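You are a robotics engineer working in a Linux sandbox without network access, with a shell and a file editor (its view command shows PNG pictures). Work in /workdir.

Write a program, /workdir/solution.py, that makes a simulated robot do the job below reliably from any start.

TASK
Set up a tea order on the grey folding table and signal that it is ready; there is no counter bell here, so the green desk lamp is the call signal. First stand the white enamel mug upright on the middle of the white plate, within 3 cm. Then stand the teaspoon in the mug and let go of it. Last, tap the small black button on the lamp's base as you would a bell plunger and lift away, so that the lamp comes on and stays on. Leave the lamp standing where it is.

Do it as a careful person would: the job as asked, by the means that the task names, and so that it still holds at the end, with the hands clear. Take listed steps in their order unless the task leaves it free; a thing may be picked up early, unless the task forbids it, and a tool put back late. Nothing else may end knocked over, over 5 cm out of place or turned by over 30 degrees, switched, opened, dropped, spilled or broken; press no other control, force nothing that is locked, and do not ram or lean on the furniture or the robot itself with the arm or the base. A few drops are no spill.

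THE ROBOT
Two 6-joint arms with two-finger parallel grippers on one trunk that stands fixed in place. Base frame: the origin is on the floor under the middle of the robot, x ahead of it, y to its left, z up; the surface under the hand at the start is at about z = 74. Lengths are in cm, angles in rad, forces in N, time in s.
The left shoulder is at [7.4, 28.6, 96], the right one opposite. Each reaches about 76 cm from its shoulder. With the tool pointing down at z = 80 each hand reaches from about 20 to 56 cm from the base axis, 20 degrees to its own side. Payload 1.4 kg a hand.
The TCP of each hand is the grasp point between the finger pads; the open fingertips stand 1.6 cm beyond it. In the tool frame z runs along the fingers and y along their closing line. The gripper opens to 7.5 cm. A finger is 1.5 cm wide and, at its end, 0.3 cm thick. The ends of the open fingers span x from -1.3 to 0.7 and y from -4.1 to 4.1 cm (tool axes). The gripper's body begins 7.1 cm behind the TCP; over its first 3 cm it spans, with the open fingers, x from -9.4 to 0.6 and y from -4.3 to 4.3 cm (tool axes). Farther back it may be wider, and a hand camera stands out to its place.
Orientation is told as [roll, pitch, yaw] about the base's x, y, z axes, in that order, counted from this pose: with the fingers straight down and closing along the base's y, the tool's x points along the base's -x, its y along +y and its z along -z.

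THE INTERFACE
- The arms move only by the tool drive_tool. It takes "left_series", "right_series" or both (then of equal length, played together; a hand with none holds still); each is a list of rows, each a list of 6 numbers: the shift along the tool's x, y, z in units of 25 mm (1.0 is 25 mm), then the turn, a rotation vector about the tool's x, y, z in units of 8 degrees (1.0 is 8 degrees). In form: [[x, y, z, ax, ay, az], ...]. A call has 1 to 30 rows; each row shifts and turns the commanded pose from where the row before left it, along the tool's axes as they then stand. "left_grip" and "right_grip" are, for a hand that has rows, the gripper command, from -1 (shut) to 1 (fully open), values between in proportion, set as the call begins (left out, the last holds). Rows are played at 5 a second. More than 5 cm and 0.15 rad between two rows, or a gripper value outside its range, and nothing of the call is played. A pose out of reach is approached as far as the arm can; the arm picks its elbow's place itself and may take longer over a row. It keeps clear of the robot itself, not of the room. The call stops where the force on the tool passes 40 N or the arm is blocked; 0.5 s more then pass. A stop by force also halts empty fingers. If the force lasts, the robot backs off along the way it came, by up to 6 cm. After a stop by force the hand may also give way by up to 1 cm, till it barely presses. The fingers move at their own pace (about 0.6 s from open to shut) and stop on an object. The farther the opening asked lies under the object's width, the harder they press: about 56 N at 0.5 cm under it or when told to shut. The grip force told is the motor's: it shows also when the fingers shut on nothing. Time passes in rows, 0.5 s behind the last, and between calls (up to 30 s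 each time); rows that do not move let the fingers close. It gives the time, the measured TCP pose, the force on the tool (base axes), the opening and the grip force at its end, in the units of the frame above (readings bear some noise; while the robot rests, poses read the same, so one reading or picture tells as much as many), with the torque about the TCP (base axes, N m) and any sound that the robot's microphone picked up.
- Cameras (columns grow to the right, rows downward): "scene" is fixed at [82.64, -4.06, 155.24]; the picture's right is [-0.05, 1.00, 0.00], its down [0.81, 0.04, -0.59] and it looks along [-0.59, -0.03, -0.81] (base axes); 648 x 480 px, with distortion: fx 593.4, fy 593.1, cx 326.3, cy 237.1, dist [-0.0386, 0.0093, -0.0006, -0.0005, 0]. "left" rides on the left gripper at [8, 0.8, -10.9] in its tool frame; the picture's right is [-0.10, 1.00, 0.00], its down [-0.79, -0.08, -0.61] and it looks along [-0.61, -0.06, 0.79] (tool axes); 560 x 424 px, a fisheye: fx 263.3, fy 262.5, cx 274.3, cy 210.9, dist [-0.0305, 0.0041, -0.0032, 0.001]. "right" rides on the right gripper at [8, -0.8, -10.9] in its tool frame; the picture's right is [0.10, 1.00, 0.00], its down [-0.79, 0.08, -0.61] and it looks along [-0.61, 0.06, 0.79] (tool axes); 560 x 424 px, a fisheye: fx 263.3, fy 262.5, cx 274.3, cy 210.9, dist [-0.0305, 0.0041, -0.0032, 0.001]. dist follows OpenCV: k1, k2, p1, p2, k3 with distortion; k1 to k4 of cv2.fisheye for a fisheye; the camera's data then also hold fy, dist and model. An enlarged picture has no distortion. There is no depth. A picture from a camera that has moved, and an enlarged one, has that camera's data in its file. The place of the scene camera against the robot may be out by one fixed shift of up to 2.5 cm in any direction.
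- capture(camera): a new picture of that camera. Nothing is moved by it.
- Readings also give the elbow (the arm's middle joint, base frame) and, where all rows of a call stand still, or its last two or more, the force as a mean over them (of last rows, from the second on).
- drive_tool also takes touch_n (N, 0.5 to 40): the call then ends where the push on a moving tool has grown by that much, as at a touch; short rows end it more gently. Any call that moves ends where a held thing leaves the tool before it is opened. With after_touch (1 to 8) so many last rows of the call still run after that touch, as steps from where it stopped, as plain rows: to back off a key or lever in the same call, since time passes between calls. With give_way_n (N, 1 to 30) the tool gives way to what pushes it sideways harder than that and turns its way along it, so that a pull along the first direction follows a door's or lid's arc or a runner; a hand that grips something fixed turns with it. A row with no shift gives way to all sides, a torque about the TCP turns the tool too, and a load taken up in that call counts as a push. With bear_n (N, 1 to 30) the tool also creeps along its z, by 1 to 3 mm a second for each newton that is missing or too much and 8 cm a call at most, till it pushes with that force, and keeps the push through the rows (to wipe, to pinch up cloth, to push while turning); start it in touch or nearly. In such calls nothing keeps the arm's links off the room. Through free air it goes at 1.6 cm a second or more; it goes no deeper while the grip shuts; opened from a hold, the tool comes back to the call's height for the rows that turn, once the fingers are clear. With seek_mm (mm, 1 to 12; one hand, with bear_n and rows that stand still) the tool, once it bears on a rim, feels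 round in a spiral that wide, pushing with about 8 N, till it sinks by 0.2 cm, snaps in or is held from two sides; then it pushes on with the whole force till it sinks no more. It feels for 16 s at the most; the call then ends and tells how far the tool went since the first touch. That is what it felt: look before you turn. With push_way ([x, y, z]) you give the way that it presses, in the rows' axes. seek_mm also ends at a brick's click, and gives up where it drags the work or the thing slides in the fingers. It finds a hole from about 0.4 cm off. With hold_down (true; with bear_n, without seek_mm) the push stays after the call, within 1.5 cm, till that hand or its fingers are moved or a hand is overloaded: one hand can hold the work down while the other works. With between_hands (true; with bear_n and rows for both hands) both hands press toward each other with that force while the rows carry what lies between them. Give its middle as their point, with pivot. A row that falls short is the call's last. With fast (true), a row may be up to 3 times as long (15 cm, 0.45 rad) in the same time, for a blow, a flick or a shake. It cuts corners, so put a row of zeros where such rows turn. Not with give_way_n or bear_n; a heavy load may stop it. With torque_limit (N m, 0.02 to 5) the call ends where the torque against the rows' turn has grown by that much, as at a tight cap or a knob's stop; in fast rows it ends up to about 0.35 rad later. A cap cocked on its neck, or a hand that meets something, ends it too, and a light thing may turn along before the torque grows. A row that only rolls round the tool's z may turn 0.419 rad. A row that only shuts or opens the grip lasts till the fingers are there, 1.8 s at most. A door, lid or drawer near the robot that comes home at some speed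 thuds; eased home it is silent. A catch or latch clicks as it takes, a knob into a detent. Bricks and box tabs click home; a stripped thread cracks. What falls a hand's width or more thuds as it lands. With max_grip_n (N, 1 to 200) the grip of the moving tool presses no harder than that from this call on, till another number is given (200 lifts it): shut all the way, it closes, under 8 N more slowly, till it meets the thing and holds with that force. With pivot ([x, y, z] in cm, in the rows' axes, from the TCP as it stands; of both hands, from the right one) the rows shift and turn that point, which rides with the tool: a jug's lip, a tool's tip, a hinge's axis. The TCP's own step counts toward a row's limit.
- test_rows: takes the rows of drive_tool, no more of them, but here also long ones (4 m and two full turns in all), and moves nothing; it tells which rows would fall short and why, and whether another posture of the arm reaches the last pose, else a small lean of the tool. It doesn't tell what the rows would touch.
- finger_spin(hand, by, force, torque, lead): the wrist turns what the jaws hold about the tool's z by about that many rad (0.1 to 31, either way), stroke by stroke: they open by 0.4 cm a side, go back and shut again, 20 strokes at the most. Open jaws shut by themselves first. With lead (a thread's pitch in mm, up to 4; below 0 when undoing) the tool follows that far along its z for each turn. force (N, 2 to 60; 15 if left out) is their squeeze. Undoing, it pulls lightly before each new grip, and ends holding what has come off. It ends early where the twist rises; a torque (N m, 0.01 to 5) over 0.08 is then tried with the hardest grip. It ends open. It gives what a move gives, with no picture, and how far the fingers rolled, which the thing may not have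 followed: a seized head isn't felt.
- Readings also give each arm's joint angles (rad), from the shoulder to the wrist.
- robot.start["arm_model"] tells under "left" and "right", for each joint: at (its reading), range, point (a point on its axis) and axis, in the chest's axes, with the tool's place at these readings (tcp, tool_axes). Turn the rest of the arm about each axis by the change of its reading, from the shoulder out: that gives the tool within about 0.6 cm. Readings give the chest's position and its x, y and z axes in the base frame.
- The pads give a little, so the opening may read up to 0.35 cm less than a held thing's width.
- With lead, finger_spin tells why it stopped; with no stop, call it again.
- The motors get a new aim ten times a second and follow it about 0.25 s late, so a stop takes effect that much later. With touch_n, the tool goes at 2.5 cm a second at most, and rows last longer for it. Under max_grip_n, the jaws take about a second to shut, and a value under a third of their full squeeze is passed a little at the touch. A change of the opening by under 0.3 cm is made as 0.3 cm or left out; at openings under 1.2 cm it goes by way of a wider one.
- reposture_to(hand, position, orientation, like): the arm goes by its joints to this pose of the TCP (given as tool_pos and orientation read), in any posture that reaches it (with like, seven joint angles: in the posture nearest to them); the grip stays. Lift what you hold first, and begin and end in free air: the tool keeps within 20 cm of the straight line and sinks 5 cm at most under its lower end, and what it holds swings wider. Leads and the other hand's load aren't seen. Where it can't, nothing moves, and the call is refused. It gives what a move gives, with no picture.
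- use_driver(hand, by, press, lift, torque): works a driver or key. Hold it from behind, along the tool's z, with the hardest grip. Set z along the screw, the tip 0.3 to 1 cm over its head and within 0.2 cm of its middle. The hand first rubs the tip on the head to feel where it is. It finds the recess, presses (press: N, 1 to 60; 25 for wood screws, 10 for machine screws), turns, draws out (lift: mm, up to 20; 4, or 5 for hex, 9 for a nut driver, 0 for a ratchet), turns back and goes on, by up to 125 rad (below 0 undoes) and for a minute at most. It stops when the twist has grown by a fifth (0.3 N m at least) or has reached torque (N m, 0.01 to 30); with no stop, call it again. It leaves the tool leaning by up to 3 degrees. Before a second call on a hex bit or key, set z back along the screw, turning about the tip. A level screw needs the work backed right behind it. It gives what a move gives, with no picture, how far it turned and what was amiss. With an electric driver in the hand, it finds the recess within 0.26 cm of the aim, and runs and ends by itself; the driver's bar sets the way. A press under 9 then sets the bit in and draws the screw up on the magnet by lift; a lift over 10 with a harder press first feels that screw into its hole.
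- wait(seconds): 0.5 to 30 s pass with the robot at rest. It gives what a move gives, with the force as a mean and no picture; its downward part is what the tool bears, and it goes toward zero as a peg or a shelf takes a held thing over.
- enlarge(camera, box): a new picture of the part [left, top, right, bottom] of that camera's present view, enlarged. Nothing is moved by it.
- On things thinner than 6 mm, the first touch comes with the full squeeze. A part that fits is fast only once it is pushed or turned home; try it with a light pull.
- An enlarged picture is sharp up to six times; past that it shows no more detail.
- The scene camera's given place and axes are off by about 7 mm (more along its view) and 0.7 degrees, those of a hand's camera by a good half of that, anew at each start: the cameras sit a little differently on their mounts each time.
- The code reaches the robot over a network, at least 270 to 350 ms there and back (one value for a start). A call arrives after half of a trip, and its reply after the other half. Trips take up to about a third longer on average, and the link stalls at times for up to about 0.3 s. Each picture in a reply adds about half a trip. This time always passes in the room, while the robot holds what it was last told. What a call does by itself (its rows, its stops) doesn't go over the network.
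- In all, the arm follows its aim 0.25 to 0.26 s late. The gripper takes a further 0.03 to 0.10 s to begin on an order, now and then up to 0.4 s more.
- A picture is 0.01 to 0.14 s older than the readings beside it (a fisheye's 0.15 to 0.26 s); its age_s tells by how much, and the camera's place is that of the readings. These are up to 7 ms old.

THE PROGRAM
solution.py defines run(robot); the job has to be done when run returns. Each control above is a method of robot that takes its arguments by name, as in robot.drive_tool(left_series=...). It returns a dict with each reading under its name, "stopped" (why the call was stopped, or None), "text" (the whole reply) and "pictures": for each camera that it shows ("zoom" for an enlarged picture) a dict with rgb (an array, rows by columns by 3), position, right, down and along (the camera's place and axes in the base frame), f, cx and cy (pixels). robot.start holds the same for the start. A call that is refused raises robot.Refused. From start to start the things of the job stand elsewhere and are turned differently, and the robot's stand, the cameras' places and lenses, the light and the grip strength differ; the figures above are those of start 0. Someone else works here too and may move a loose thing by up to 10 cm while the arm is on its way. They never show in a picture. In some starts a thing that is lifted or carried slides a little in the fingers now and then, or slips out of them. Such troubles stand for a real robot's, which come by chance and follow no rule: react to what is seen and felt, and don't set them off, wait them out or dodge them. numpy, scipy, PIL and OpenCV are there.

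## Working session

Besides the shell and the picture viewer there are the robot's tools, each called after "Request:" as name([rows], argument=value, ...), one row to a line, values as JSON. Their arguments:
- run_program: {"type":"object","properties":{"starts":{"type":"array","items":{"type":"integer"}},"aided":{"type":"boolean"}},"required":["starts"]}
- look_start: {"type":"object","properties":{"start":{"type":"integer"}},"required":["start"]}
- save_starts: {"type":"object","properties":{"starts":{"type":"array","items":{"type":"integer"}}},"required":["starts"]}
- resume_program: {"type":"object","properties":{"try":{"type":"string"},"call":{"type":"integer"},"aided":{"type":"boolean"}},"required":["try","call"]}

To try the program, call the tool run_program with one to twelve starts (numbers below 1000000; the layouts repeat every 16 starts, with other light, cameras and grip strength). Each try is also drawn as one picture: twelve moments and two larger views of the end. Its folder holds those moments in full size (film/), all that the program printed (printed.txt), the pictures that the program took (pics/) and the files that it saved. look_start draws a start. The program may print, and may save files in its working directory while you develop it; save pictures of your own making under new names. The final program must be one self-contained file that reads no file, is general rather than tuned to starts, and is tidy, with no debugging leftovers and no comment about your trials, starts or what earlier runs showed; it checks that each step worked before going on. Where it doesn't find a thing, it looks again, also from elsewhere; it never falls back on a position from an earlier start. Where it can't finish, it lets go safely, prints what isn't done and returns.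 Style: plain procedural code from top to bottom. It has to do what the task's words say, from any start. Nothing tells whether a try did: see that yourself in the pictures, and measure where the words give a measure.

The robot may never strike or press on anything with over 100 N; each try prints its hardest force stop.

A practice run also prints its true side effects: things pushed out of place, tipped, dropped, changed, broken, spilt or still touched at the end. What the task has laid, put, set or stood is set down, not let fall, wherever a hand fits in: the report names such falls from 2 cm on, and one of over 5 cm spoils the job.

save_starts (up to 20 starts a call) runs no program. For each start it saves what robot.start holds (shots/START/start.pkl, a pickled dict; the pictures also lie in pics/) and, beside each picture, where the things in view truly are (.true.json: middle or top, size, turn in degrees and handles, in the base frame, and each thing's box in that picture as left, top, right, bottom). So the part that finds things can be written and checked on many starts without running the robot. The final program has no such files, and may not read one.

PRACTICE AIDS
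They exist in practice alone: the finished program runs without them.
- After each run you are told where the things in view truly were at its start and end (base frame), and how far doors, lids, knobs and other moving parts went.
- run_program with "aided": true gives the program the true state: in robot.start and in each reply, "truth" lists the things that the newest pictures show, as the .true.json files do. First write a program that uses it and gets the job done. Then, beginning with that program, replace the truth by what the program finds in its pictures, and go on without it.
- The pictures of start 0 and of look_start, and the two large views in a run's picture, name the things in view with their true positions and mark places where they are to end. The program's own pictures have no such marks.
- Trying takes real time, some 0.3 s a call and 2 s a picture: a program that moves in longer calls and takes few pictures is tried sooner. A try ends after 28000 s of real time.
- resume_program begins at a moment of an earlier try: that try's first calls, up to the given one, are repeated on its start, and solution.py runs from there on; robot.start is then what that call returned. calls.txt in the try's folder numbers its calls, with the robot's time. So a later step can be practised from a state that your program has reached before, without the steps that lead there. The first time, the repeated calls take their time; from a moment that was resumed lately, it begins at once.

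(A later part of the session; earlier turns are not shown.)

```bash
cd /workdir && cat src/3_see.py src/4_calib.py
```

```text
# ---------------------------------------------------------------- pictures

def project(pic, X):
    """The pixels at which a picture shows points."""
    x, y, z = np.moveaxis((X - pic['position']) @ pic['axes'].T, -1, 0)
    k = pic['dist']
    if pic['model'] == 'fisheye':
        r = np.hypot(x, y) + 1e-9
        angle = np.arctan2(r, z)
        a2 = np.minimum(angle * angle, 2.0)
        scale = angle * (1 + a2 * (k[0] + a2 * (k[1] + a2 * (k[2] + a2 * k[3])))) / r
        u, v = x * scale, y * scale
    else:
        u, v = x / np.maximum(z, 1.0), y / np.maximum(z, 1.0)
        r2 = np.minimum(u * u + v * v, 2.0)
        scale = 1 + r2 * (k[0] + r2 * (k[1] + r2 * k[4]))
        u, v = (u * scale + 2 * k[2] * u * v + k[3] * (r2 + 2 * u * u),
                v * scale + 2 * k[3] * u * v + k[2] * (r2 + 2 * v * v))
    return np.stack([pic['f'] * u + pic['cx'], pic['fy'] * v + pic['cy']], -1)


def prepare(raw, camera, reading):
    """A picture with its maps of brightness, warmth and greenness, placed as the robot tells."""
    log = np.log(cv2.GaussianBlur(raw['rgb'].astype(np.float32), (0, 0), 0.7) + 8)
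    red, green, blue = log[..., 0], log[..., 1], log[..., 2]
    pic = {'camera': camera, 'f': raw['f'], 'fy': raw.get('fy', raw['f']), 'cx': raw['cx'], 'cy': raw['cy'],
           'model': raw.get('model'), 'dist': raw.get('dist', np.zeros(5)),
           'position': np.array(raw['position'], float), 'axes': np.array([raw['right'], raw['down'], raw['along']]),
           'maps': np.dstack([log.mean(2), red - blue, green - (red + blue) / 2])}
    pic['told'], pic['light'] = (pic['position'], pic['axes']), np.percentile(pic['maps'][..., 0], 85)
    if camera != 'scene':
        pose = read_pose(reading, camera)
        pic['tool'], pic['opening'] = (pose[:3], axes_of(pose)), reading[camera + '_opening']
        pic['levers'] = joint_levers(camera, pose[None, :3], axes_of(pose[None]))[0]
    return pic


def corrected(pic, errors):
    """The picture with its camera where the calibration puts it."""
    position, axes = pic['told']
    error = errors[pic['camera']]
    if pic['camera'] == 'scene':
        return dict(pic, position=position + error[:3], axes=axes @ turn(error[3:]).T)
    P, R = pic['tool']
    off = error[:9] @ pic['levers']
    spin = turn(off[3:])
    return dict(pic, position=P + off[:3] + spin @ (position + R @ error[9:12] - P),
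                axes=axes @ (spin @ turn(R @ error[12:])).T, hand=(P + off[:3], spin @ R))


def at_pixels(image, px):
    """Values of an image at any array of pixels."""
    n = px[..., 0].size
    flat = np.resize(px.astype(np.float32), (n // 1024 + 1, 1024, 2))
    values = cv2.remap(image, flat, None, cv2.INTER_LINEAR, borderMode=cv2.BORDER_REPLICATE)
    return values.reshape((-1,) + image.shape[2:])[:n].reshape(px.shape[:-1] + image.shape[2:])


def in_view(pic, px):
    return ((px > 3) & (px < np.array(pic['maps'].shape[1::-1]) - 4)).all(-1)


def top_view(pic, centre, half, cell):
    """The maps resampled on a level square, with x along the rows and y along the columns."""
    steps = np.arange(-half, half + 1) * cell
    X = (grid(steps, steps, [0]) + centre).reshape(len(steps), len(steps), 3)
    return at_pixels(pic['maps'], project(pic, X)), X


def pixels_per_cm(pic, X):
    return pic['f'] / np.linalg.norm(X - pic['position'], axis=-1)


# ---------------------------------------------------------------- the rims of plate and mug

def vote_for_rim(pic, kind, centre, reach):
    """The place within reach of centre where a level rim of this kind fits the picture best."""
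    radius, cell = RIM[kind][0], 0.35
    slack = 0.12 * radius
    half, pad = int(reach / cell), int((radius + slack) / cell) + 4
    view, X = top_view(pic, centre, half + pad, cell)
    votes = np.zeros((2 * half + 1, 2 * half + 1))
    for u in level(np.arange(0, 360, 11.25)):
        gap = max(0.45, 2.2 / np.linalg.norm(project(pic, centre + u) - project(pic, centre))) / cell
        inner, outer = (cv2.warpAffine(view, np.array([[1, 0, s * gap * u[1]], [0, 1, s * gap * u[0]]]),
                                       view.shape[:2], borderMode=cv2.BORDER_REPLICATE) for s in (1, -1))
        if kind == 'mug':
            edge = (np.minimum(inner[..., 0], outer[..., 0]) - view[..., 0]) / 0.3
            edge = np.minimum(edge, 1) * np.clip((inner[..., 1] - view[..., 1]) / 0.05, 0, 1)
        else:
            step = inner - outer
            edge = np.minimum(step[..., 1] / 0.1, step[..., 0] / 0.1 + 1) * (step[..., 1] < 0.3)
        edge = np.clip(edge, 0, 1) * (np.abs(inner[..., 2]) < 0.15)
        best = 0
        for off in np.arange(-slack, slack + 0.01, 0.3):
            i, j = np.round(pad + u[:2] * (radius + off) / cell).astype(int)
            best = np.maximum(best, edge[i:i + len(votes), j:j + len(votes)] * (1 - 0.25 * abs(off) / slack))
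        votes += best
    i, j = np.unravel_index(votes.argmax(), votes.shape)
    return X[pad + i, pad + j]


def rim_points(kind, rim):
    """Points round a rim, which is given as its centre and its turn about x and y."""
    return rim[:3] + RIM[kind][0] * level(np.arange(0, 360, 5)) @ turn([rim[3], rim[4], 0]).T


def rim_edges(pic, kind, rim, span):
    """Search across an expected rim: which of its points show an edge, at which pixel, and the way across."""
    X = rim_points(kind, rim)
    px = project(pic, X)
    across = unit((np.roll(px, -1, 0) - np.roll(px, 1, 0))[:, ::-1] * [1, -1] + 1e-9)
    across *= np.sign(((px - px.mean(0)) * across).sum())
    scale = pixels_per_cm(pic, X)[:, None]
    width = np.maximum(0.4 * scale, 2.2)
    steps = np.linspace(-1, 1, 61) * np.maximum(span * scale, 2.5)

    def beside(off):
        return at_pixels(pic['maps'], px[:, None] + (steps + off)[..., None] * across[:, None])

    inner, middle, outer = beside(-width), beside(0), beside(width)
    if kind == 'mug':
        edge = (np.minimum(inner, outer) - middle)[..., 0] / 0.4
        edge *= np.maximum(inner, outer)[..., 1] > middle[..., 1] + 0.02
    else:
        step = beside(-1.3) - beside(1.3)
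        edge = np.minimum(step[..., 0], 1.0) / 0.4 + step[..., 1] / 0.15
        edge *= (np.abs(inner[..., 2]) < 0.15) & ((inner - outer)[..., 0] > -0.15)
    top = edge.max(1)
    near = np.abs(steps - np.take_along_axis(steps, edge.argmax(1)[:, None], 1)) < width
    weight = np.clip(edge - 0.6 * top[:, None], 0, None) * near
    px = px + across * ((weight * steps).sum(1) / (weight.sum(1) + 1e-9))[:, None]
    which = np.flatnonzero((top > 0.3) & in_view(pic, px))
    return which, px[which], across[which]


def fit_rim(pics, kind, rim, leeway):
    """Fit a rim to pictures, starting from rim and straying from it by about leeway.

    Gives the rim, the share of it that each picture shows, and the edges found in each.
    """
    expected, radius = np.array(rim, float), RIM[kind][0]
    for span in (0.5 + 0.1 * radius, 0.3 + 0.06 * radius, 0.5, 0.35):
        edges = [rim_edges(pic, kind, rim, span) for pic in pics]

        def misfits(rim):
            X = rim_points(kind, rim)
            return [((project(pic, X[which]) - px) * across).sum(1) for pic, (which, px, across) in zip(pics, edges)]

        rim = least_squares(lambda r: np.concatenate(misfits(r) + [(r - expected) / leeway]), rim,
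                            loss='cauchy', f_scale=2 * span, max_nfev=20).x
    near = [np.abs(m) < max(0.8, 0.1 * pixels_per_cm(pic, rim[:3])) for pic, m in zip(pics, misfits(rim))]
    edges = [tuple(part[good] for part in edge) for edge, good in zip(edges, near)]
    return rim, np.array([good.sum() / 72 for good in near]), edges


def standing_rim(kind, place):
    return np.array([place[0], place[1], TABLE + RIM[kind][1], 0.0, 0.0])


# ---------------------------------------------------------------- the lamp and its button

def lamp_surface():
    """Points just inside the green surfaces of the lamp, in its own frame."""
    ring = level(np.arange(0, 360, 30))
    points = [8.3 * ring + 0.9 * UP, 8.3 * level(np.arange(15, 360, 30)) + 0.9 * UP, 4.0 * ring[::2] + 2 * UP]
    for a, b, _, radius in LAMP_SHADE:
        axis = unit(np.subtract(b, a))
        u = unit(np.cross(axis, UP))
        points.append(b - 0.4 * axis + (radius - 0.4) * ring[:, :2] @ [u, np.cross(axis, u)])
    return np.vstack(points + [LAMP_SHADE[0][0]])


def find_lamp(pics):
    """The lamp's [x, y, heading] that puts most of its surface on green, or None."""
    surface = lamp_surface()
    greens = [((pic['maps'][..., 2] > 0.2) & (pic['maps'][..., 1] > 0.25)).astype(np.float32) for pic in pics]
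    tries = grid(np.arange(25, 85, 3.0), np.arange(-45, 45, 3.0), np.arange(-180, 180, 30))
    for step in (3.0, 1.2, 0.5, 0.2):
        c, s = level(tries[:, 2, None])[..., 0], level(tries[:, 2, None])[..., 1]
        X = np.stack([tries[:, :1] + c * surface[:, 0] - s * surface[:, 1],
                      tries[:, 1:2] + s * surface[:, 0] + c * surface[:, 1], TABLE + surface[:, 2] + 0 * c], -1)
        shares = []
        for pic, green in zip(pics, greens):
            px = project(pic, X)
            soft = cv2.GaussianBlur(green, (0, 0), 0.5 * step * pixels_per_cm(pic, X.mean((0, 1))))
            shares.append((at_pixels(soft, px) * in_view(pic, px)).mean(1))
        best = np.sum(shares, 0).argmax()
        lamp = tries[best]
        around = np.linspace(-1.2, 1.2, 7) * step
        tries = lamp + grid(around, around, 7 * around)
    return lamp if np.max(shares, 0)[best] > 0.3 else None


def find_button(pic, near, reach):
    """Where the picture shows a dark spot of the button's size ringed by green, or None."""
    cell = 0.08
    view, X = top_view(pic, near, int(reach / cell), cell)
    green = view[..., 2] > 0.25
    if green.mean() < 0.1:
        return None
    dull = (view[..., 2] < 0.5 * np.median(view[..., 2][green])).astype(np.uint8)
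    count, labels, stats, _ = cv2.connectedComponentsWithStats(dull)
    for k in range(1, count):
        left, top, width, height, area = stats[k]
        inside = min(left, top) > 0 and max(left + width, top + height) < len(view)
        if inside and 1.5 < area * cell ** 2 < 6.5 and max(width, height) * cell < 4.0:
            if np.median(view[..., 0][labels == k]) < np.median(view[..., 0][green]):
                return X[labels == k].mean(0)
    return None


# ---------------------------------------------------------------- the mug's handle and the teaspoon

def stands_out(pic, *points):
    """How the first points differ from both of the others (zero where they do not show), and the others' brightness."""
    px = [project(pic, X) for X in points]
    on, a, b = (at_pixels(pic['maps'], p) for p in px)
    apart = on - np.clip(on, np.minimum(a, b), np.maximum(a, b))
    shows = in_view(pic, px[1]) & in_view(pic, px[2]) & (on[..., 2] < 0.3)
    return apart * shows[..., None], np.concatenate([a[..., 0], b[..., 0]], -1)


def find_handle(pics, mug):
    """The heading of the mug's handle, and how clearly it shows."""
    headings = np.arange(-180, 180, 3.0)
    X = mug + HANDLE[:, :1] * level(headings)[:, None] - HANDLE[:, 1:] * UP
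    across = 1.2 * level(headings + 90)[:, None]
    score = 0
    for pic in pics:
        apart, _ = stands_out(pic, X, X + across, X - across)
        score += np.clip(apart[..., 0] / 0.25 + apart[..., 1] / 0.1, 0, 1).mean(1)
    score = sum(np.roll(score, k) for k in range(-2, 3)) / 5
    return headings[score.argmax()], score.max()


def spoon_scores(pics, centres, along, face):
    """How well spoons with these middles, directions and upper sides show, and how like the table it is beside them."""
    place, height, half_width = np.vstack([SPOON, BEYOND_SPOON]).T
    spine = centres[:, None] + place[:, None] * along[:, None] + (height[:, None] - SPOON_MIDDLE) * face[:, None]
    beyond = np.abs(place) > SPOON_HALF
    bowl, handle = (place > 2) & ~beyond, (place < 2) & ~beyond
    scores, plain = [], []
    for pic in pics:
        across = unit(np.cross(spine - pic['position'], along[:, None]))
        facing = np.abs((across * np.cross(face, along)[:, None]).sum(-1))
        width = (half_width * np.maximum(facing, 0.3))[..., None]
        side = (width + np.maximum(0.3, 2.5 / pixels_per_cm(pic, spine))[..., None]) * across
        on = spine + np.array([-0.6, 0, 0.6])[:, None, None, None] * width * across
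        apart, beside = stands_out(pic, on, spine + side, spine - side)
        clear = np.clip(np.abs(apart[..., 0]) / 0.5 + np.maximum(apart[..., 1], 0) / 0.15, 0, 1)
        ends = 1 - 0.7 * clear[..., beyond].max(0).mean(1)
        uneven = np.abs(beside - np.median(beside, 1, keepdims=True)).mean(1)
        plain.append(np.clip((beside.mean(1) - pic['light'] + 1.2) / 0.5, 0, 1) / (1 + (uneven / 0.3) ** 2))
        scores.append(np.sqrt(clear[..., bowl].mean((0, 2)) * clear[..., handle].mean((0, 2))) * ends)
    return np.array(scores), np.array(plain)


def bowl_places(pics, centre, reach, count):
    """The places on the table where the pictures show small spots unlike their surroundings."""
    cell, spots = 0.4, 0
    for pic in pics:
        view, X = top_view(pic, centre, int(reach / cell) + 12, cell)
        grey = np.clip(view[..., 0] * 40, 0, 255).astype(np.uint8)
        odd = np.minimum(cv2.absdiff(grey, cv2.medianBlur(grey, 19)) / 20.0, 1)
        spot = cv2.GaussianBlur(odd, (0, 0), 2.0) - 1.5 * cv2.GaussianBlur(odd, (0, 0), 7.0)
        light = np.clip((cv2.blur(view[..., 0], (17, 17)) - pic['light'] + 1.2) / 0.6, 0, 1)
        spots += np.maximum(spot, 0) * light * in_view(pic, project(pic, X)) * (cv2.blur(view[..., 2], (9, 9)) < 0.2)
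    spots, X = spots[12:-12, 12:-12], X[12:-12, 12:-12]
    peaks = (spots == cv2.dilate(spots, np.ones((9, 9)))) & (X[..., 0] < FARTHEST)
    return X[peaks][np.argsort(-spots[peaks])[:count]]


def lying_spoon_scores(pics, spoons):
    """Scores for lying spoons, each given as [x, y, z, heading toward the bowl]."""
    return np.multiply(*spoon_scores(pics, spoons[:, :3], level(spoons[:, 3]), UP + 0 * spoons[:, :3]))


def refine_spoon(pics, spoon):
    for step in (0.5, 0.25, 0.12):
        around = np.arange(-2, 3) * step
        tries = grid(1.5 * around, around, 7 * around)
        spoons = spoon + np.c_[tries[:, :1] * level(spoon[3]) + tries[:, 1:2] * level(spoon[3] + 90), tries[:, 2]]
        scores = lying_spoon_scores(pics, spoons)
        best = (scores ** 2).sum(0).argmax()
        spoon = spoons[best]
    return spoon, scores[:, best]


def find_spoon(pics, centre, reach):
    """The lying spoon within reach of centre that fits best, and how well each picture shows it."""
    found = []
    for bowl in bowl_places(pics, centre, reach, 10):
        tries = grid([-0.6, 0, 0.6], [-0.6, 0, 0.6], [0], np.arange(-180, 180, 4))
        spoons = np.c_[bowl + tries[:, :3] - 4.7 * level(tries[:, 3]), tries[:, 3]]
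        spoon = spoons[(lying_spoon_scores(pics, spoons) ** 2).sum(0).argmax()]
        found += [refine_spoon(pics, spoon), refine_spoon(pics, spoon + [0, 0, 0, 180])]
    return max(found, key=lambda f: (f[1] ** 2).sum())



def standing_spoon_shows(pics, mug):
    """How clearly all pictures show the blue of the mug's rim broken at the same place, as by a leaning spoon."""
    breaks = []
    for pic in pics:
        rim = fit_rim([pic], 'mug', np.r_[mug, 0, 0], np.array([0.5, 0.5, 0.5, 0.05, 0.05]))[0]
        X = rim[:3] + (rim_points('mug', rim) - rim[:3]) * np.linspace(0.92, 1.08, 9)[:, None, None]
        warmth = at_pixels(pic['maps'], project(pic, X))[..., 1]
        blue = np.median(warmth.max(0)) - warmth.min(0)
        beside = np.minimum(np.roll(blue, 4), np.roll(blue, -4))
        breaks.append(maximum_filter1d((beside - blue) / np.median(blue), 3, mode='wrap'))
    return np.min(breaks, 0).max()


def glow(pics, lamp):
    """For each picture, how bright and warm it shows points of the table that the lamp shines on."""
    around = np.linspace(-9, 9, 9)
    X = lamp_point(lamp, LIT_SPOT + grid(around, around, [0]))
    return np.array([at_pixels(pic['maps'], project(pic, X)) @ [1, 1, 0] * in_view(pic, project(pic, X)) for pic in pics])
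# ---------------------------------------------------------------- calibration
# A sight is a picture with points of a landmark (or of the hand itself), the pixels at which they show,
# and the direction in which each pixel counts.

def add_sight(job, pic, mark, points, pixels, across):
    job['sights'].append((dict(pic, maps=None), mark, points, pixels, across))


def add_point_sight(job, pic, mark, point, pixel):
    add_sight(job, pic, mark, np.array([point, point]), np.array([pixel, pixel]), np.eye(2))


def add_rim_sight(job, pic, mark, kind, edges):
    which, pixels, across = (part[::3] for part in edges)
    add_sight(job, pic, mark, rim_points(kind, standing_rim(kind, (0, 0)))[which], pixels, 0.6 * across)


def add_fingertip_sights(job, pic):
    """Sight the tips of open fingers, where they stand dark against something light."""
    P, R = pic['tool']
    for side in (-1, 1):
        tip = np.array([0.5, side * (pic['opening'] / 2 + 0.25), 1.5])
        u, v = project(corrected(pic, {pic['camera']: 0 * ARM_ERROR_SIZES}), P + R @ tip).astype(int)
        patch = pic['maps'][v - 26:v + 50, u - 30:u + 31, 0]
        dark, light = np.percentile(patch[-12:], 15), np.median(patch[:16])
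        finger = cv2.morphologyEx((patch < (dark + light) / 2).astype(np.uint8), cv2.MORPH_OPEN, np.ones((3, 3)))
        labels = cv2.connectedComponents(finger)[1]
        k = np.bincount(labels[-1], finger[-1]).argmax()
        rows, columns = np.nonzero(labels == k)
        end = rows <= rows.min() + 2
        if light - dark > 0.4 and k > 0 and rows.min() > 0 and end.sum() <= 24:
            add_point_sight(job, pic, None, tip, (u - 30 + columns[end].mean(), v - 26 + rows.min()))


def calibrate(job, loss='cauchy'):
    """Adjust the errors of arms and cameras, and the landmarks' places, so that all sights agree."""
    sizes = np.concatenate(list(ERROR_SIZES.values()))

    def unpack(x):
        return dict(zip(ERROR_SIZES, np.split(x[:len(sizes)] * sizes, [15, 30]))), x[len(sizes):].reshape(-1, 2)

    def misfits(x):
        errors, marks = unpack(x)
        parts = [0.5 * x[:len(sizes)].repeat(4), (marks - job['marks']).ravel() / 20]
        for pic, mark, points, pixels, across in job['sights']:
            pic = corrected(pic, errors)
            X = pic['hand'][0] + points @ pic['hand'][1].T if mark is None else points + np.r_[marks[mark], 0]
            parts.append(((project(pic, X) - pixels) * across).sum(1))
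        return np.concatenate(parts)

    x = np.r_[np.concatenate(list(job['errors'].values())) / sizes, job['marks'].ravel()]
    job['errors'], job['marks'] = unpack(least_squares(misfits, x, loss=loss, f_scale=1.5, ftol=1e-3, max_nfev=25).x)


def new_mark(job, place):
    job['marks'] = np.vstack([job['marks'], place[:2]])
    return len(job['marks']) - 1
```

```bash
cd /workdir && cat src/6_survey.py src/8_spoon.py src/9_lamp.py
```

```text
# ---------------------------------------------------------------- finding things

def note_marks(job):
    """Bring the places of the plate, the mug and the button up to date with their landmarks."""
    heights = {'plate': RIM['plate'][1], 'mug': RIM['mug'][1], 'button': BUTTON_ON_LAMP[2]}
    for kind, mark in job['mark'].items():
        job['world'][kind] = np.r_[job['marks'][mark], TABLE + heights[kind]]


def place_lamp(job, pics):
    """Find the lamp, and expect the button at its place on the foot. Tells whether the lamp was found."""
    lamp = find_lamp(pics)
    if lamp is not None:
        job['world'].update(lamp=lamp, button=lamp_point(lamp, BUTTON_ON_LAMP))
        job['mark'].pop('button', None)
    return lamp is not None


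def sight_button(job, pic, reach):
    spot = find_button(pic, job['world']['button'], reach)
    if spot is not None:
        if 'button' not in job['mark']:
            job['mark']['button'] = new_mark(job, spot)
        add_point_sight(job, pic, job['mark']['button'], (0, 0, spot[2]), project(pic, spot))
    return spot is not None


def first_bearings(job, pics):
    """Find the plate and the mug in each picture by itself, and calibrate roughly on them."""
    job['sights'] = []
    for kind in RIM:
        found = []
        for pic in pics:
            start = vote_for_rim(pic, kind, standing_rim(kind, (50, 0))[:3], 34)
            rim, shares, edges = fit_rim([pic], kind, np.r_[start, 0, 0], np.array([3, 3, 2, 0.08, 0.08]))
            if shares[0] > 0.6:
                found.append((start, pic, edges[0]))
        if not found:
            raise Setback('the %s is not in sight' % kind)
        places = np.array([place for place, _, _ in found])
        near = cdist(places, places) < 7
        agreed = near[near.sum(1).argmax()]
        job['mark'][kind] = new_mark(job, places[agreed].mean(0))
        for _, pic, edges in compress(found, agreed):
            add_rim_sight(job, pic, job['mark'][kind], kind, edges)
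    calibrate(job, 'soft_l1')
    note_marks(job)


def survey(job):
    """Look over the table with both hands, place the things and calibrate arms and cameras."""
    start = job['robot'].start
    pics = [prepare(raw, camera, start) for camera, raw in start['pictures'].items()]
    place_lamp(job, pics)
    for aside in (0.0, 8.0, -8.0):
        for hand, lookouts in LOOKOUTS.items():
            travel(job, OTHER[hand], REST[OTHER[hand]])
            pics.append(take(job, 'scene'))
            poses = shifted(lookouts, [0, aside, 0])
            for i, pose in enumerate(poses[gaps_along(job, hand, poses, FULL_OPENING).min(0) > 1.0]):
                travel(job, hand, pose, FULL_OPENING if i == 0 else 0.0)
                pics.append(take(job, hand))
        try:
            return bearings(job, pics)
        except Setback as setback:
            print('Looking again:', setback)
    raise Setback('the things are not all to be seen')


def bearings(job, pics):
    world = job['world']
    first_bearings(job, pics)
    pics = [corrected(pic, job['errors']) for pic in pics]
    if not place_lamp(job, pics):
        raise Setback('the lamp is not in sight')
    job['sights'] = []
    for pic in pics:
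        for kind in RIM:
            rim, shares, edges = fit_rim([pic], kind, standing_rim(kind, world[kind]), np.array([1, 1, 0.7, 0.05, 0.05]))
            if shares[0] > 0.45:
                add_rim_sight(job, pic, job['mark'][kind], kind, edges[0])
        sight_button(job, pic, 3.5)
        if pic.get('opening', 0) > 7:
            add_fingertip_sights(job, pic)
    calibrate(job)
    note_marks(job)
    job['pics'] = pics


def search_rim(pics, kind, expected, leeway, reach):
    """Fit a rim where it is expected or, failing that, wherever it shows within reach. Gives None if it does not."""
    fits = [fit_rim(pics, kind, expected, leeway)]
    if fits[0][1].max() < 0.7:
        fits += [fit_rim(pics, kind, np.r_[vote_for_rim(pic, kind, expected[:3], reach), 0, 0], leeway) for pic in pics]
    best = max(fits, key=lambda fit: np.linalg.norm(fit[1]))
    as_expected = np.linalg.norm(best[0][:3] - expected[:3]) < 1.2
    note(kind, 'rim', best[0] - expected, best[1]) if best[1].max() < 0.6 or not as_expected else 0
    return best if np.linalg.norm(best[1]) > (0.42 if as_expected else LEAST_SHARE[kind]) else None


def relocate(job, kind, pics, reach=13):
    """Find the standing plate or mug anew, and let the pictures improve the calibration. Gives its rim or None."""
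    world = job['world']
    found = search_rim(pics, kind, np.r_[world[kind], 0, 0], np.array([2, 2, 0.7, 0.08, 0.08]), reach)
    if found is None:
        return None
    rim, shares, edges = found
    on_plate = kind == 'mug' and np.linalg.norm(rim[:2] - world['plate'][:2]) < 14
    if on_plate:
        job['mark'].pop(kind, None)
        world[kind] = rim[:3]
        return rim
    if kind not in job['mark'] or np.linalg.norm(rim[:2] - world[kind][:2]) > 1.0:
        job['mark'][kind] = new_mark(job, rim)
    for pic, share, edge in zip(pics, shares, edges):
        if share > 0.45:
            add_rim_sight(job, pic, job['mark'][kind], kind, edge)
    calibrate(job)
    note_marks(job)
    return standing_rim(kind, world[kind])


def recorrected(job, pics):
    return [corrected(pic, job['errors']) for pic in pics]


def all_views(job):
    return [take(job, camera) for camera in ('left', 'right', 'scene')]
# ---------------------------------------------------------------- step 2: the teaspoon into the mug

def inspect_spoon(job, hand):
    """Look at the lying spoon from close by, and farther round if it is not there."""
    world = job['world']
    for distance, turned, reach in ((22, 0, 14), (22, 40, 14), (36, -40, 30), (40, 30, 40), (22, 0, 14), (22, -40, 14)):
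        target = world['spoon'][:3]
        pic = look_at(job, hand, target, distance, heading_from_shoulder(hand, target) + turned, 0)
        spoon, scores = find_spoon([pic, take(job, 'scene')], target, reach)
        note('spoon', spoon, scores)
        if (scores ** 2).sum() > 0.25:
            world['spoon'] = spoon
            if distance < 30 and np.linalg.norm(spoon[:2] - target[:2]) < 4:
                return
    raise Setback('the teaspoon is not to be seen')


def spoon_grips(spoon):
    """Poses that pinch the lying spoon's handle with the fingers slanted toward its bowl, and how awkward each is."""
    slant, flip = grid(np.arange(-25, 51, 5), [0, 1]).T
    place = spoon[:3] + SPOON_GRIP * level(spoon[3]) - SPOON_MIDDLE * UP
    return poses_with(FINGERTIP, place, wrap(spoon[3] + 180 * flip), slant * (1 - 2 * flip)), np.abs(slant - 25) / 20


def spoon_in_tool(pose, centre, along, face):
    R = axes_of(pose)
    return (centre - pose[:3]) @ R, along @ R, face @ R


def poses_in_mug(job, hand, hold, headings):
    """Poses that stand a spoon, held in this way, bowl down in the mug, and how awkward each is."""
    centre, along, _ = hold
    heading, lean, raised = grid(headings, np.arange(10, 41, 5), [0.3, 1.5]).T
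    slant = np.degrees(np.arctan2(-along[0], along[2]))
    tip, way = centre + SPOON_HALF * along, np.sign(slant)
    length = np.linalg.norm(tip - FINGERTIP)
    depth = np.minimum(RIM['mug'][1] - MUG_FLOOR - raised, length * np.cos(np.radians(lean)) - 1.5)
    place = job['world']['mug'] + (way * lean / 20)[:, None] * level(heading) - depth[:, None] * UP
    poses = poses_with(tip, place, heading, way * lean - slant)
    cost = np.abs(lean - 22) / 12 + 1.5 * (raised - 0.3)
    for p in (poses, shifted(poses, SPOON_DIP * UP), drawn_back(poses, 5.0)):
        cost += tightness(job, hand, p, 2.0)
    return poses, cost


def choose_spoon_grip(job, hand):
    """The grip from which this hand can best go on to stand the spoon in the mug, and its cost."""
    spoon = job['world']['spoon']
    grips, cost = spoon_grips(spoon)
    for poses in (grips, shifted(grips, 4.0 * UP)):
        cost += tightness(job, hand, poses, SPOON_OPENING, touching=('table',))
    for i in np.flatnonzero(cost < 30):
        hold = spoon_in_tool(grips[i], spoon[:3], level(spoon[3]), UP)
        cost[i] += poses_in_mug(job, hand, hold, np.arange(-170, 171, 10))[1].min()
    return grips[cost.argmin()], cost.min()


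def hold_spoon(job, hand, hold):
    job['hold'] = hold
    job['load'][hand] = [(*(hold[0] + place * hold[1]), 1.2) for place in (2.0, 4.0, 6.0)]


def grasp_spoon(job, hand):
    world = job['world']
    grip, cost = choose_spoon_grip(job, hand)
    if cost > 30:
        raise Setback('the teaspoon cannot be brought to the mug from where it lies')
    travel(job, hand, shifted(grip, 4.0 * UP), SPOON_OPENING)
    seen = world['spoon']
    spoon, scores = refine_spoon([take(job, hand)], seen)
    note('near spoon', spoon, spoon - seen, scores)
    if scores[0] < 0.3:
        raise Setback('the teaspoon is no longer where it was')
    grip = shifted(grip, spoon[:3] + SPOON_GRIP * level(spoon[3]) - seen[:3] - SPOON_GRIP * level(seen[3]))
    grip[3] += spoon[3] - seen[3]
    settle(job, hand, shifted(grip, 2.0 * UP), 0.2)
    touched = feel_down(job, hand, grip, 1.2)
    set_fingers(job, hand, 0.0)
    note('gripped', touched, grip, where(job, hand), opening_of(job, hand))
    job['picked'] = pose = where(job, hand)
    hold_spoon(job, hand, spoon_in_tool(np.r_[pose[:2], grip[2], pose[3:]], spoon[:3], level(spoon[3]), UP))
    check_still_held(job, hand, 'teaspoon', move(job, hand, shifted(pose, 4.0 * UP), step=1.0))
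    note('lifted', opening_of(job, hand))


def check_spoon_hold(job, hand, pic):
    """Measure in a side view how the spoon sits in the hand; it may have slid along or swung about the fingers."""
    pose = where(job, hand)
    P, R = pose[:3], axes_of(pose)
    centre, along, face = job['hold']
    tries = grid(np.arange(-2, 3.1, 0.5), np.arange(-1.5, 1.51, 0.03), np.arange(-1, 1.1, 0.25))
    swing = Rotation.from_rotvec(tries[:, 1:2] * [0, 1, 0])
    holds = np.array([FINGERTIP + swing.apply(centre - FINGERTIP + tries[:, :1] * along + tries[:, 2:] * face),
                      swing.apply(along), swing.apply(face)])
    scores, plain = spoon_scores([pic], P + holds[0] @ R.T, holds[1] @ R.T, holds[2] @ R.T)
    scores = scores[0] * (0.7 + 0.3 * plain[0])
    best = (scores - np.abs(tries) @ [0.02, 0.12, 0.03]).argmax()
    note('spoon hold', tries[best], scores[best], plain[0, best], np.percentile(scores, [90, 99]), opening_of(job, hand))
    if scores[best] > 0.35:
        hold_spoon(job, hand, tuple(holds[:, best]))


def aim_spoon(job, hand):
    """Bring the spoon over the mug while the other hand watches. Gives the pose at which to let go."""
    watcher = OTHER[hand]
    poses, cost = poses_in_mug(job, hand, job['hold'], np.arange(-170, 171, 10))
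    goal = poses[(cost + np.abs(poses[:, 3] - where(job, hand)[3]) / 200).argmin()]
    travel(job, hand, shifted(goal, SPOON_DIP * UP))
    natural = heading_from_shoulder(watcher, job['world']['mug'])
    side = natural + (goal[3] - natural) % 180 - 90
    look_at(job, watcher, job['world']['mug'] + 8.5 * UP, 28, side, 25, [goal, drawn_back(goal, 5.0)])
    for _ in range(4):
        check_still_held(job, hand, 'teaspoon', move(job, hand, shifted(goal, SPOON_DIP * UP)))
        pics = all_views(job)
        if relocate(job, 'mug', pics) is None or mug_off_middle(job['world']) > FAR_OFF_MIDDLE:
            raise Setback('the mug is not where it was stood')
        check_spoon_hold(job, hand, next(pic for pic in pics if pic['camera'] == watcher))
        poses, cost = poses_in_mug(job, hand, job['hold'], goal[3] + np.arange(-30, 31, 10))
        goal = poses[(cost + np.abs(poses[:, 3:5] - goal[3:5]).sum(1) / 20).argmin()]
        note('above', shifted(goal, SPOON_DIP * UP), where(job, hand), cost.min())
        if (np.abs(wrap(shifted(goal, SPOON_DIP * UP) - where(job, hand))) < [1.2, 1.2, 1.5, 4, 4, 4]).all():
            break
    return goal


def put_spoon_in(job, hand):
    """Lower the spoon into the mug and let go; if it meets the rim, lift it and aim again."""
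    for _ in range(3):
        goal = aim_spoon(job, hand)
        check_still_held(job, hand, 'teaspoon', move(job, hand, shifted(goal, (SPOON_DIP - 1.5) * UP)))
        if ease_to(job, hand, goal, 12) < 3.0:
            note('down', goal, where(job, hand))
            let_go(job, hand, 2.4, 5.0)
            return
        note('not down', goal, where(job, hand))
        move(job, hand, shifted(goal, SPOON_DIP * UP))
    raise Setback('the teaspoon does not go into the mug')


def lay_spoon_back(job, hand):
    """Lay a spoon that is still held down where it was taken."""
    if opening_of(job, hand) > EMPTY:
        travel(job, OTHER[hand], REST[OTHER[hand]])
        travel(job, hand, shifted(job['picked'], 5.0 * UP))
        feel_down(job, hand, job['picked'], 0.4)
        let_go(job, hand, SPOON_OPENING, 5.0)
    job['load'][hand] = []


def spoon_stands(job, hand):
    """Look into the mug from several sides, and tell whether the spoon stands in it."""
    world, pics = job['world'], []
    world['spoon stands'] = True
    travel(job, OTHER[hand], REST[OTHER[hand]])
    for turned in (-15, 35, 10, -45):
        pics.append(look_at(job, hand, world['mug'], 24, heading_from_shoulder(hand, world['mug']) + turned, 0))
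        if len(pics) > 1 and relocate(job, 'mug', pics[-2:]) is not None:
            shows = standing_spoon_shows(pics[-2:], world['mug'])
            note('spoon shows', shows)
            if shows > 0.35:
                relocate(job, 'plate', pics[-2:])
                return True
    del world['spoon stands']
    return False


def stand_spoon_in_mug(job):
    world = job['world']
    world['spoon'] = find_spoon(recorrected(job, job['pics']), WORK_AREA + SPOON_MIDDLE * UP, 36)[0]
    for _ in range(6):
        hand = min(REST, key=lambda hand: choose_spoon_grip(job, hand)[1])
        try:
            travel(job, OTHER[hand], REST[OTHER[hand]])
            inspect_spoon(job, hand)
            grasp_spoon(job, hand)
            put_spoon_in(job, hand)
        except Setback as setback:
            print('Trying the teaspoon again:', setback)
            if job['load'][hand]:
                lay_spoon_back(job, hand)
        stands = spoon_stands(job, OTHER[hand])
        if mug_off_middle(world) > FAR_OFF_MIDDLE:
            world.pop('spoon stands', None)
            stand_mug_on_plate(job)
            stands = stands and spoon_stands(job, OTHER[hand])
        if stands:
            return
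    raise Setback('the teaspoon does not stand in the mug')
# ---------------------------------------------------------------- step 3: the button

def choose_tap(job, hand):
    """The pose in which the shut fingertips rest on the button."""
    button = job['world']['button']
    turned, pitch = grid(np.arange(-90, 91, 10), np.arange(10, 56, 5)).T
    poses = poses_with(FINGERTIP_EDGE, button, heading_from_shoulder(hand, button) + turned, pitch)
    cost = np.abs(turned) / 60 + np.abs(pitch - 15) / 12
    for p in (poses, shifted(poses, HOVER * UP)):
        cost += tightness(job, hand, p, 0.0, touching=('foot', 'table'))
    return poses[cost.argmin()]


def measure_button(job, hand):
    """The top of the button as the hand close by sees it; the width of its collar tells how far away it is."""
    pic = take(job, hand)
    spot = find_button(pic, job['world']['button'], 3.5)
    if spot is None:
        raise Setback('the button is not where it was')
    u, v = np.clip(project(pic, spot), 45, np.array(pic['maps'].shape[1::-1]) - 45).astype(int).tolist()
    raw = job['robot'].enlarge(camera=hand, box=[u - 44, v - 33, u + 44, v + 33])['pictures']['zoom']
    zoom = corrected(prepare(raw, hand, job['reading']), job['errors'])
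    ray = spot - zoom['position']
    across, steps = unit(np.cross(ray, UP)), np.linspace(-1.7, 1.7, 341)
    X = spot + steps[:, None, None] * unit(np.cross(across, ray)) + steps[:, None] * across
    green = at_pixels(zoom['maps'], project(zoom, X))[..., 2]
    labels = cv2.connectedComponents((green < 0.6 * np.percentile(green, 70)).astype(np.uint8))[1]
    widths = (labels == labels[170, 170]).sum(1)
    widest = (widths > 0.97 * widths.max())[:, None] & (labels == labels[170, 170])
    farther = COLLAR_WIDTH / (0.01 * widths.max())
    note('collar', spot, X[widest].mean(0), widths.max(), np.linalg.norm(ray))
    if abs(farther - 1) > 0.15:
        return spot + CAP_HEIGHT * UP
    return zoom['position'] + farther * (X[widest].mean(0) - zoom['position']) + CAP_HEIGHT * UP


def hover_over_button(job, hand):
    """Bring the shut fingertips over the button. Gives the pose in which they would rest on it."""
    tap = choose_tap(job, hand)
    travel(job, hand, shifted(tap, (HOVER + 1.0) * UP), 0.0)
    move(job, hand, shifted(tap, HOVER * UP))
    return shifted(tap, measure_button(job, hand) - job['world']['button'])


def tap_button(job, hand, tap, force):
    """One stroke down onto the button and up again. Tells whether the lamp came on."""
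    dark = glow(all_views(job), job['world']['lamp'])
    move(job, hand, shifted(tap, 1.8 * UP))
    settle(job, hand, shifted(tap, 1.0 * UP), 0.12)
    heights = np.r_[np.linspace(0.6, -0.2 * force, 7), 0.0, 2.0]
    play(job, hand, rows_through(job, hand, shifted(np.tile(tap, (9, 1)), heights[:, None] * UP)),
         touch_n=force, after_touch=2)
    note('tapped', tap[:3] + axes_of(tap) @ FINGERTIP_EDGE - job['world']['button'], where(job, hand) - tap, job['reading']['text'][-14:])
    move(job, hand, shifted(tap, HOVER * UP))
    rise = np.percentile(glow(all_views(job), job['world']['lamp']) - dark, 70, axis=1)
    note('rise', rise)
    return rise.max() > 0.2


def inspect_lamp(job, hand):
    """Look at the button from close by; if it is not there, find the lamp anew from farther off."""
    world = job['world']
    for turned in (0, -30, 30):
        heading = heading_from_shoulder(hand, world['button']) + turned
        if sight_button(job, look_at(job, hand, world['button'], 22, heading, 15), 3.0):
            calibrate(job)
            note_marks(job)
            return
        look_at(job, hand, world['button'], 38, heading, 25)
        place_lamp(job, all_views(job))
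    raise Setback('the button is not to be seen')


def switch_lamp_on(job):
    hand = 'left' if job['world']['button'][1] > -8 else 'right'
    for beyond, force in ((-0.2, 10), (0.4, 12), (-0.7, 12), (-0.2, 16), (0.4, 16), (-0.7, 16)):
        try:
            travel(job, OTHER[hand], REST[OTHER[hand]])
            inspect_lamp(job, hand)
            tap = hover_over_button(job, hand)
            if tap_button(job, hand, shifted(tap, beyond * level(tap[3])), force):
                return
        except Setback as setback:
            print('Trying the button again:', setback)
    raise Setback('the lamp does not come on')
```

```bash
cd /workdir && cat dev/build.py dev/sum.py dev/tr.py dev/ed.py dev/load.py dev/t25.py; ls dev runs | head -100
```

```text
import glob,sys,re
parts=[open(f).read().rstrip('\n') for f in sorted(glob.glob('/workdir/src/[0-9]_*.py'))]
s='\n\n\n'.join(parts)+'\n'
if 'final' in sys.argv:
    s=re.sub(r'(?m)^ *note\(.*\n','',s); s=re.sub(r'\n{4,}','\n\n\n',s)
else:
    s+=open('/workdir/dev/tail.py').read()
    for a in sys.argv[1:]: s+='\n'+open(a).read()
compile(s,'solution.py','exec'); open('/workdir/solution.py','w').write(s); print(len(s.splitlines()),'lines')
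import sys,glob,pickle,re,numpy as np
for d in sorted(sum([glob.glob('/workdir/runs/'+a+'*') for a in sys.argv[1].split(',')],[])):
    print('==',d.split('/')[-1])
    pat=sys.argv[2] if len(sys.argv)>2 else '.'
    for l in open(d+'/notes.txt').read().replace(']\nheard','] heard').split('\n'):
        if re.search(pat,l) and not re.match(r'\[\d+\] (left|right|scene|world) ',l): print(l[:170])
from load import *
import sys
# python3 dev/tr.py run a b names : one line per move with true places
d=sys.argv[1]; d=sorted(glob.glob('/workdir/runs/'+d+'*'))[0]; s,log=pickle.load(open(d+'/log.pkl','rb')); a,b=int(sys.argv[2]),int(sys.argv[3]); names=sys.argv[4].split(',')
for k in range(a,min(b,len(log))+1):
    n,kk,r=log[k-1]
    if n!='drive_tool': continue
    h='left' if 'left_series' in kk else 'right'
    o=' '.join('%s%s y%d t%d'%(nm[0],t['centre'],t.get('yaw',0),t.get('tilt',0)) for nm in names for t in r.get('truth',[]) if nm in t['name'])
    print(k,h[0],len(kk[h+'_series']),' '.join('%.1f'%x for x in read_pose(r,h)),'o%.2f'%r[h+'_opening'],'F',np.round(r[h+'_contact_force']).astype(int).tolist(),'STOP' if r['stopped'] else '',''.join(r['text'].split('heard')[1:]),o.replace(', ',' '))
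def sub(f,a,b):
    f='/workdir/src/'+f; s=open(f).read(); assert a in s,(f,a); open(f,'w').write(s.replace(a,b))
def redef(f,name,new):
    """replace a whole top-level function"""
    f='/workdir/src/'+f; s=open(f).read(); i=s.index('def '+name+'('); j=s.find('\n\n\ndef ',i); k=s.find('\n\n\n# ---',i)
    j=min([x for x in (j,k) if x>0],default=len(s.rstrip('\n')))
    open(f,'w').write(s[:i]+new.strip('\n')+s[j:] if new.strip() else s[:i]+s[j:].lstrip('\n'))
import sys,glob; sys.path.insert(0,'/workdir/dev')
from util import load_pic,truth,start,dots,circ,pickle,os,json
from util import grid as sheet
for _f in sorted(glob.glob('/workdir/src/[0-9]_*.py')): exec(compile(open(_f).read(),_f,'exec'))
np.set_printoptions(linewidth=200,suppress=True)
def load_run(d):
    d=sorted(glob.glob('/workdir/runs/'+d+'*'))[0] if not os.path.isdir(d) else d
    s,log=pickle.load(open(d+'/log.pkl','rb'))
    for c,p in s['pictures'].items(): p['rgb']=cv2.imread(f'{d}/pics/000_{c}.png')[:,:,::-1].copy()
    files=iter(sorted([f for f in glob.glob(d+'/pics/*.png') if not os.path.basename(f).startswith('000')],key=lambda f:int(os.path.basename(f).split('_')[0])))
    for name,k,r in log:
        for c,p in r.get('pictures',{}).items():
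            f=next(files,None)
            if f: assert f.endswith(c+'.png'); p['rgb']=cv2.imread(f)[:,:,::-1].copy()
    return s,log
class Done(BaseException): pass
class Replay:
    class Refused(Exception): pass
    def __init__(s,d,upto=None,strict=True): s.start,s.log=load_run(d); s.n=0; s.upto=upto or len(s.log)
    def __getattr__(s,name):
        def g(**k):
            if s.n>=s.upto: raise Done()
            n,kk,r=s.log[s.n]
            if n!=name: raise Done(f'call {s.n+1}: {name} vs {n}')
            s.n+=1; return r
        return g
def show(d,ns,path='/workdir/pics/a.png',n=4,size=(400,303),cams=None):
    s,log=load_run(d); ims=[]
    for k,(name,kk,r) in enumerate(log):
        for c,p in r.get('pictures',{}).items():
            if k+1 in ns and (cams is None or c in cams):
                im=p['rgb'].copy(); cv2.putText(im,f'{k+1} {c}',(5,24),0,0.9,(255,255,0),2); ims.append(im)
    sheet(ims,n,path,size)
def note(*a): print(*[np.round(np.asarray(x,float),2).tolist() if isinstance(x,(np.ndarray,float,np.floating)) else x for x in a])
def true_job(i):
    class R: start=start(i)
    job=new_job(R); T=truth(i); w=job['world']
    w.update(lamp=np.r_[T['desk lamp']['centre'][:2],0],plate=np.r_[T['side plate']['centre'][:2],75.9],mug=np.r_[T['enamel mug']['centre'][:2],81.8],handle=-90.,button=np.r_[T['lamp button']['centre'][:2],77])
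    job['reading']=dict(R.start)
    for h in REST: put(job,h,REST[h])
    return job,T
def put(job,h,p): job['reading'][h+'_tool_pos']=p[:3]; job['reading'][h+'_orientation']=Rotation.from_matrix(axes_of(p)@TOOL_DOWN).as_euler('xyz')
from load import *
def loop_grips(world,ups):
    mug,handle=world['mug'],world['handle']
    T=grid(ups,np.arange(50,91,5),[-15,0,15,25],[-1,1],[-1,1]); up,pitch,turned,side,flip=T.T
    out=level(handle); s,c=np.sin(np.radians(up))[:,None],np.cos(np.radians(up))[:,None]
    normal=c*out+s*UP; tangent=c*UP-s*out
    place=mug+5.3*out-2.6*UP+1.9*normal
    y=Rotation.from_rotvec(tangent*np.radians(turned)[:,None]).apply(normal)
    through=np.cross(tangent,y)*side[:,None]
    z=np.sin(np.radians(pitch))[:,None]*through-np.cos(np.radians(pitch))[:,None]*tangent
    y=y*flip[:,None]
    R=np.stack([np.cross(y,z),y,z],-1)
    e=Rotation.from_matrix(R@TOOL_DOWN).as_euler('yxz',degrees=True)
    return np.c_[place-0.3*z,e[:,2],-e[:,0],e[:,1]],T
def costs(job,hand,grips,opening):
    cost=0
    for poses in (drawn_back(grips,6.0),drawn_back(grips,3.0),grips,lifted(grips,job['world'])):
        cost+=tightness(job,hand,poses,opening,touching=('mug','handle'))
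    return cost
if __name__=='__main__':
  for i in (3,6,12,13,14):
    job,T=true_job(i); w=job['world']; m0=w['mug'].copy()
    for r in (7,10):
      for a in (-30,0,30,60,90):
        w['mug']=m0+r*level(a)+[0,1.6,0]*np.array(0)
        if np.linalg.norm(w['mug'][:2]-w['lamp'][:2])<13.5: continue
        g,c=mug_grips(w); c=c+costs(job,'right',g,MUG_OPENING)
        if c.min()<15: continue
        o='%d %s old %3d'%(i,w['mug'][:2].round(0),c.min())
        for ups in (0,70,80,90):
            g,TT=loop_grips(w,[ups]); c=costs(job,'right',g,2.4)+np.abs(TT[:,2])/10; k=c.argmin(); o+=' | %3d p%d t%3d f%2d'%(min(999,c[k]),TT[k,1],TT[k,2],TT[k,4])
        print(o)
dev:
a_calib.py
a_calib2.py
a_calib3.py
arm.py
base.py
build.py
c1.py
c2.py
c3.py
e30.py
e31.py
e32.py
e33.py
ed.py
kin.py
load.py
mk.sh
motion.py
p_calib.py
p_close.py
p_tap.py
p_touch.py
rep.py
rings.py
scene_fix.pkl
sights.pkl
sum.py
t0.py
t1.py
t10.py
t11.py
t12.py
t2.py
t20.py
t21.py
t22.py
t23.py
t24.py
t25.py
t3.py
t4.py
t5.py
t6.py
t7.py
t8.py
t9.py
tail.py
tr.py
util.py

runs:
002_start12
003_start8
004_start8
005_start15
005_start2
005_start7
005_start9
006_start9
008_start3
009_start0
009_start12
010_start1
010_start9
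011_start9
012_start9
013_start9
014_start0
015_start0
015_start13
015_start3
016_start14
016_start6
016_start8
017_start34
017_start36
017_start37
017_start39
017_start42
017_start43
017_start44
017_start47
018_start1
018_start13
018_start3
018_start36
018_start42
018_start43
019_start1
019_start17
019_start18
019_start21
019_start23
019_start24
019_start30
019_start31
020_start48
020_start50
020_start51
```

```bash
cd /workdir && python3 dev/sum.py 020_start52 | cut -c1-150; python3 dev/sum.py 020_start48 'spoon|gripped|lifted|Trying' | cut -c1-150
```

```text
== 020_start52
[28] empty mug shows 0.07
[28] mug stands [62.38, -21.59, 81.75] [34.76, -9.17, 75.9] 30.53
[28] watch [5.0, 0.0, 10.0] 1.45 3.84
[39] STOP stopped in row 2 (right hand): the force on the tool changed by as much as 
[40] STOP stopped in row 2 (right hand): the force on the tool changed by as much as 
[41] STOP stopped in row 2 (right hand): the force on the tool changed by as much as 
[42] STOP stopped in row 2 (right hand): the force on the tool changed by as much as 
[42] held 2.72 [0.0, 0.0, 0.0] 2
[51] empty mug shows 0.13
[51] mug stands [62.44, -21.54, 81.75] [34.8, -9.13, 75.9] 30.55
[51] watch [5.0, 0.0, 10.0] 1.45 3.84
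[61] gripped [60.45, -18.07, 80.21, 30.0, 20.0, 0.0] [60.77, -18.02, 80.3, 29.97, 20.34, -0.29] 0.68 52.5
[65] hold [59.8, -20.81, 82.59, -0.01, 0.04] [0.15, 0.19, -0.2, 0.05, 0.05] [0.11, 0.76, 0.44] 0.68
[69] hold [54.56, -17.8, 85.22, 0.05, 0.09] [0.04, -0.02, -0.05, 0.0, 0.0] [0.17, 0.76, 0.47] 0.68
[73] hold [49.14, -15.33, 84.94, 0.04, 0.09] [0.09, 0.02, -0.06, 0.0, -0.0] [0.29, 0.69, 0.4] 0.68
[77] hold [43.7, -12.74, 85.05, 0.04, 0.08] [0.03, -0.04, -0.07, -0.01, -0.02] [0.28, 0.57, 0.42] 0.68
[81] hold [38.28, -10.06, 85.07, 0.03, 0.05] [-0.02, 0.06, -0.07, -0.0, -0.02] [0.35, 0.67, 0.43] 0.68
[85] hold [35.15, -8.77, 84.96, 0.02, 0.04] [-0.02, 0.02, -0.01, -0.01, -0.01] [0.4, 0.68, 0.38] 0.68
[92] set down True [34.96, -8.43, 74.67] [34.78, -9.12, 75.9]
[101] empty mug shows 0.15
[101] mug stands [34.92, -8.23, 82.59] [34.78, -9.07, 75.9] 0.3
[105] spoon [44.24, 20.93, 74.7, 252.18] [0.85, 0.67]
[108] near spoon [44.3, 21.11, 74.7, 251.34] [0.06, 0.19, 0.0, -0.84] [0.89]
[115] gripped True [45.55, 24.85, 75.36, 71.34, -25.0, 0.0] [45.71, 24.87, 75.76, 71.22, -25.08, -0.1] 0.7
[116] lifted 0.7
[117] STOP stopped in row 9 (left hand): the held thing left the tool; the commanded p
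[122] spoon shows 0.23
[124] spoon shows 0.1
[126] spoon shows 0.23
[130] spoon [47.47, 21.33, 74.7, -147.16] [0.69, 0.76]
[133] near spoon [48.17, 21.63, 74.7, -147.23] [0.69, 0.3, 0.0, -0.07] [0.85]
[142] gripped True [51.17, 23.56, 75.51, 32.77, -10.0, 0.0] [51.34, 23.47, 75.83, 32.88, -10.03, 0.09] 0.68
[143] lifted 0.68
[144] STOP stopped in row 5 (left hand): the held thing left the tool; the commanded p
[149] spoon shows 0.18
[151] spoon shows 0.18
[153] spoon shows 0.2
[157] spoon [47.47, 21.08, 74.7, 209.75] [0.83, 0.47]
[160] near spoon [47.67, 21.48, 74.7, 210.59] [0.2, 0.4, 0.0, 0.84] [0.88]
[167] gripped True [50.39, 23.09, 75.55, 30.59, 5.0, 0.0] [50.38, 23.12, 75.59, 30.67, 4.91, 0.0] 0.68
[168] STOP stopped in row 5 (left hand): the held thing left the tool; the commanded p
[173] spoon shows 0.09
[175] spoon shows 0.13
[177] spoon shows 0.25
[181] spoon [46.95, 20.98, 74.7, -146.32] [0.73, 0.73]
[184] near spoon [47.34, 21.39, 74.7, -148.0] [0.4, 0.41, 0.0, -1.68] [0.86]
[195] gripped True [50.36, 23.29, 75.51, 32.0, -10.0, 0.0] [50.45, 23.36, 76.28, 32.13, -9.95, -0.2] 0.0
[201] spoon shows 0.2
[203] spoon shows 0.23
[205] spoon shows 0.16
[209] spoon [46.88, 20.33, 74.7, 212.18] [0.7, 0.8]
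[212] near spoon [47.13, 20.64, 74.7, 211.34] [0.25, 0.31, 0.0, -0.84] [0.87]
[221] gripped True [49.84, 22.29, 75.55, 31.34, 5.0, 0.0] [49.69, 22.34, 75.6, 31.32, 4.62, 0.27] 0.66
[222] lifted 0.66
[223] watch [5.0, 0.0, 10.0] 1.83 3.4
[229] spoon hold [0.0, 0.0, 0.0] 0.54 0.52 [0.08, 0.25] 0.66
[229] above [36.27, -8.97, 95.91, -40.0, 74.62, 0.0] [36.27, -9.29, 96.43, -39.97, 75.31, 0.12] 0.28
[231] down [36.27, -8.97, 85.41, -40.0, 74.62, 0.0] [36.29, -8.99, 85.49, -40.08, 74.38, 0.13]
[238] spoon shows 0.87
[246] collar [57.53, 18.83, 76.3] [57.5, 18.88, 76.2] 214 16.48
[253] tapped [0.07, 0.13, 0.27] [0.01, 0.09, 1.01, 0.03, -0.61, -0.1] ] heard: click
[257] rise [0.39, 0.53, 0.46]
== 020_start48
[53] gripped [45.81, -8.11, 79.95, 30.0, 10.0, 0.0] [45.94, -8.15, 80.01, 30.11, 10.34, -0.56] 0.71 55.8
[89] spoon [22.49, 15.15, 74.7, -92.84] [0.62, 0.51]
[92] near spoon [22.39, 15.53, 74.7, -92.0] [-0.1, 0.38, 0.0, 0.84] [0.69]
[98] gripped True [22.49, 18.56, 75.54, 88.0, 10.0, 0.0] [22.54, 18.95, 76.75, 88.04, 10.8, -0.24] 0.0
[104] spoon shows 0.13
[106] spoon shows 0.27
[108] spoon shows 0.29
[112] spoon [22.9, 14.99, 74.7, -95.5] [0.69, 0.11]
[115] near spoon [22.76, 14.81, 74.7, -94.66] [-0.14, -0.18, 0.0, 0.84] [0.82]
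[123] gripped True [23.1, 18.74, 75.36, 85.34, -25.0, 0.0] [22.78, 18.63, 75.7, 85.37, -25.39, 0.48] 0.69
[124] lifted 0.69
[131] spoon hold [0.0, 0.0, -0.25] 0.52 0.41 [0.11, 0.26] 0.69
[143] spoon shows 0.75
```

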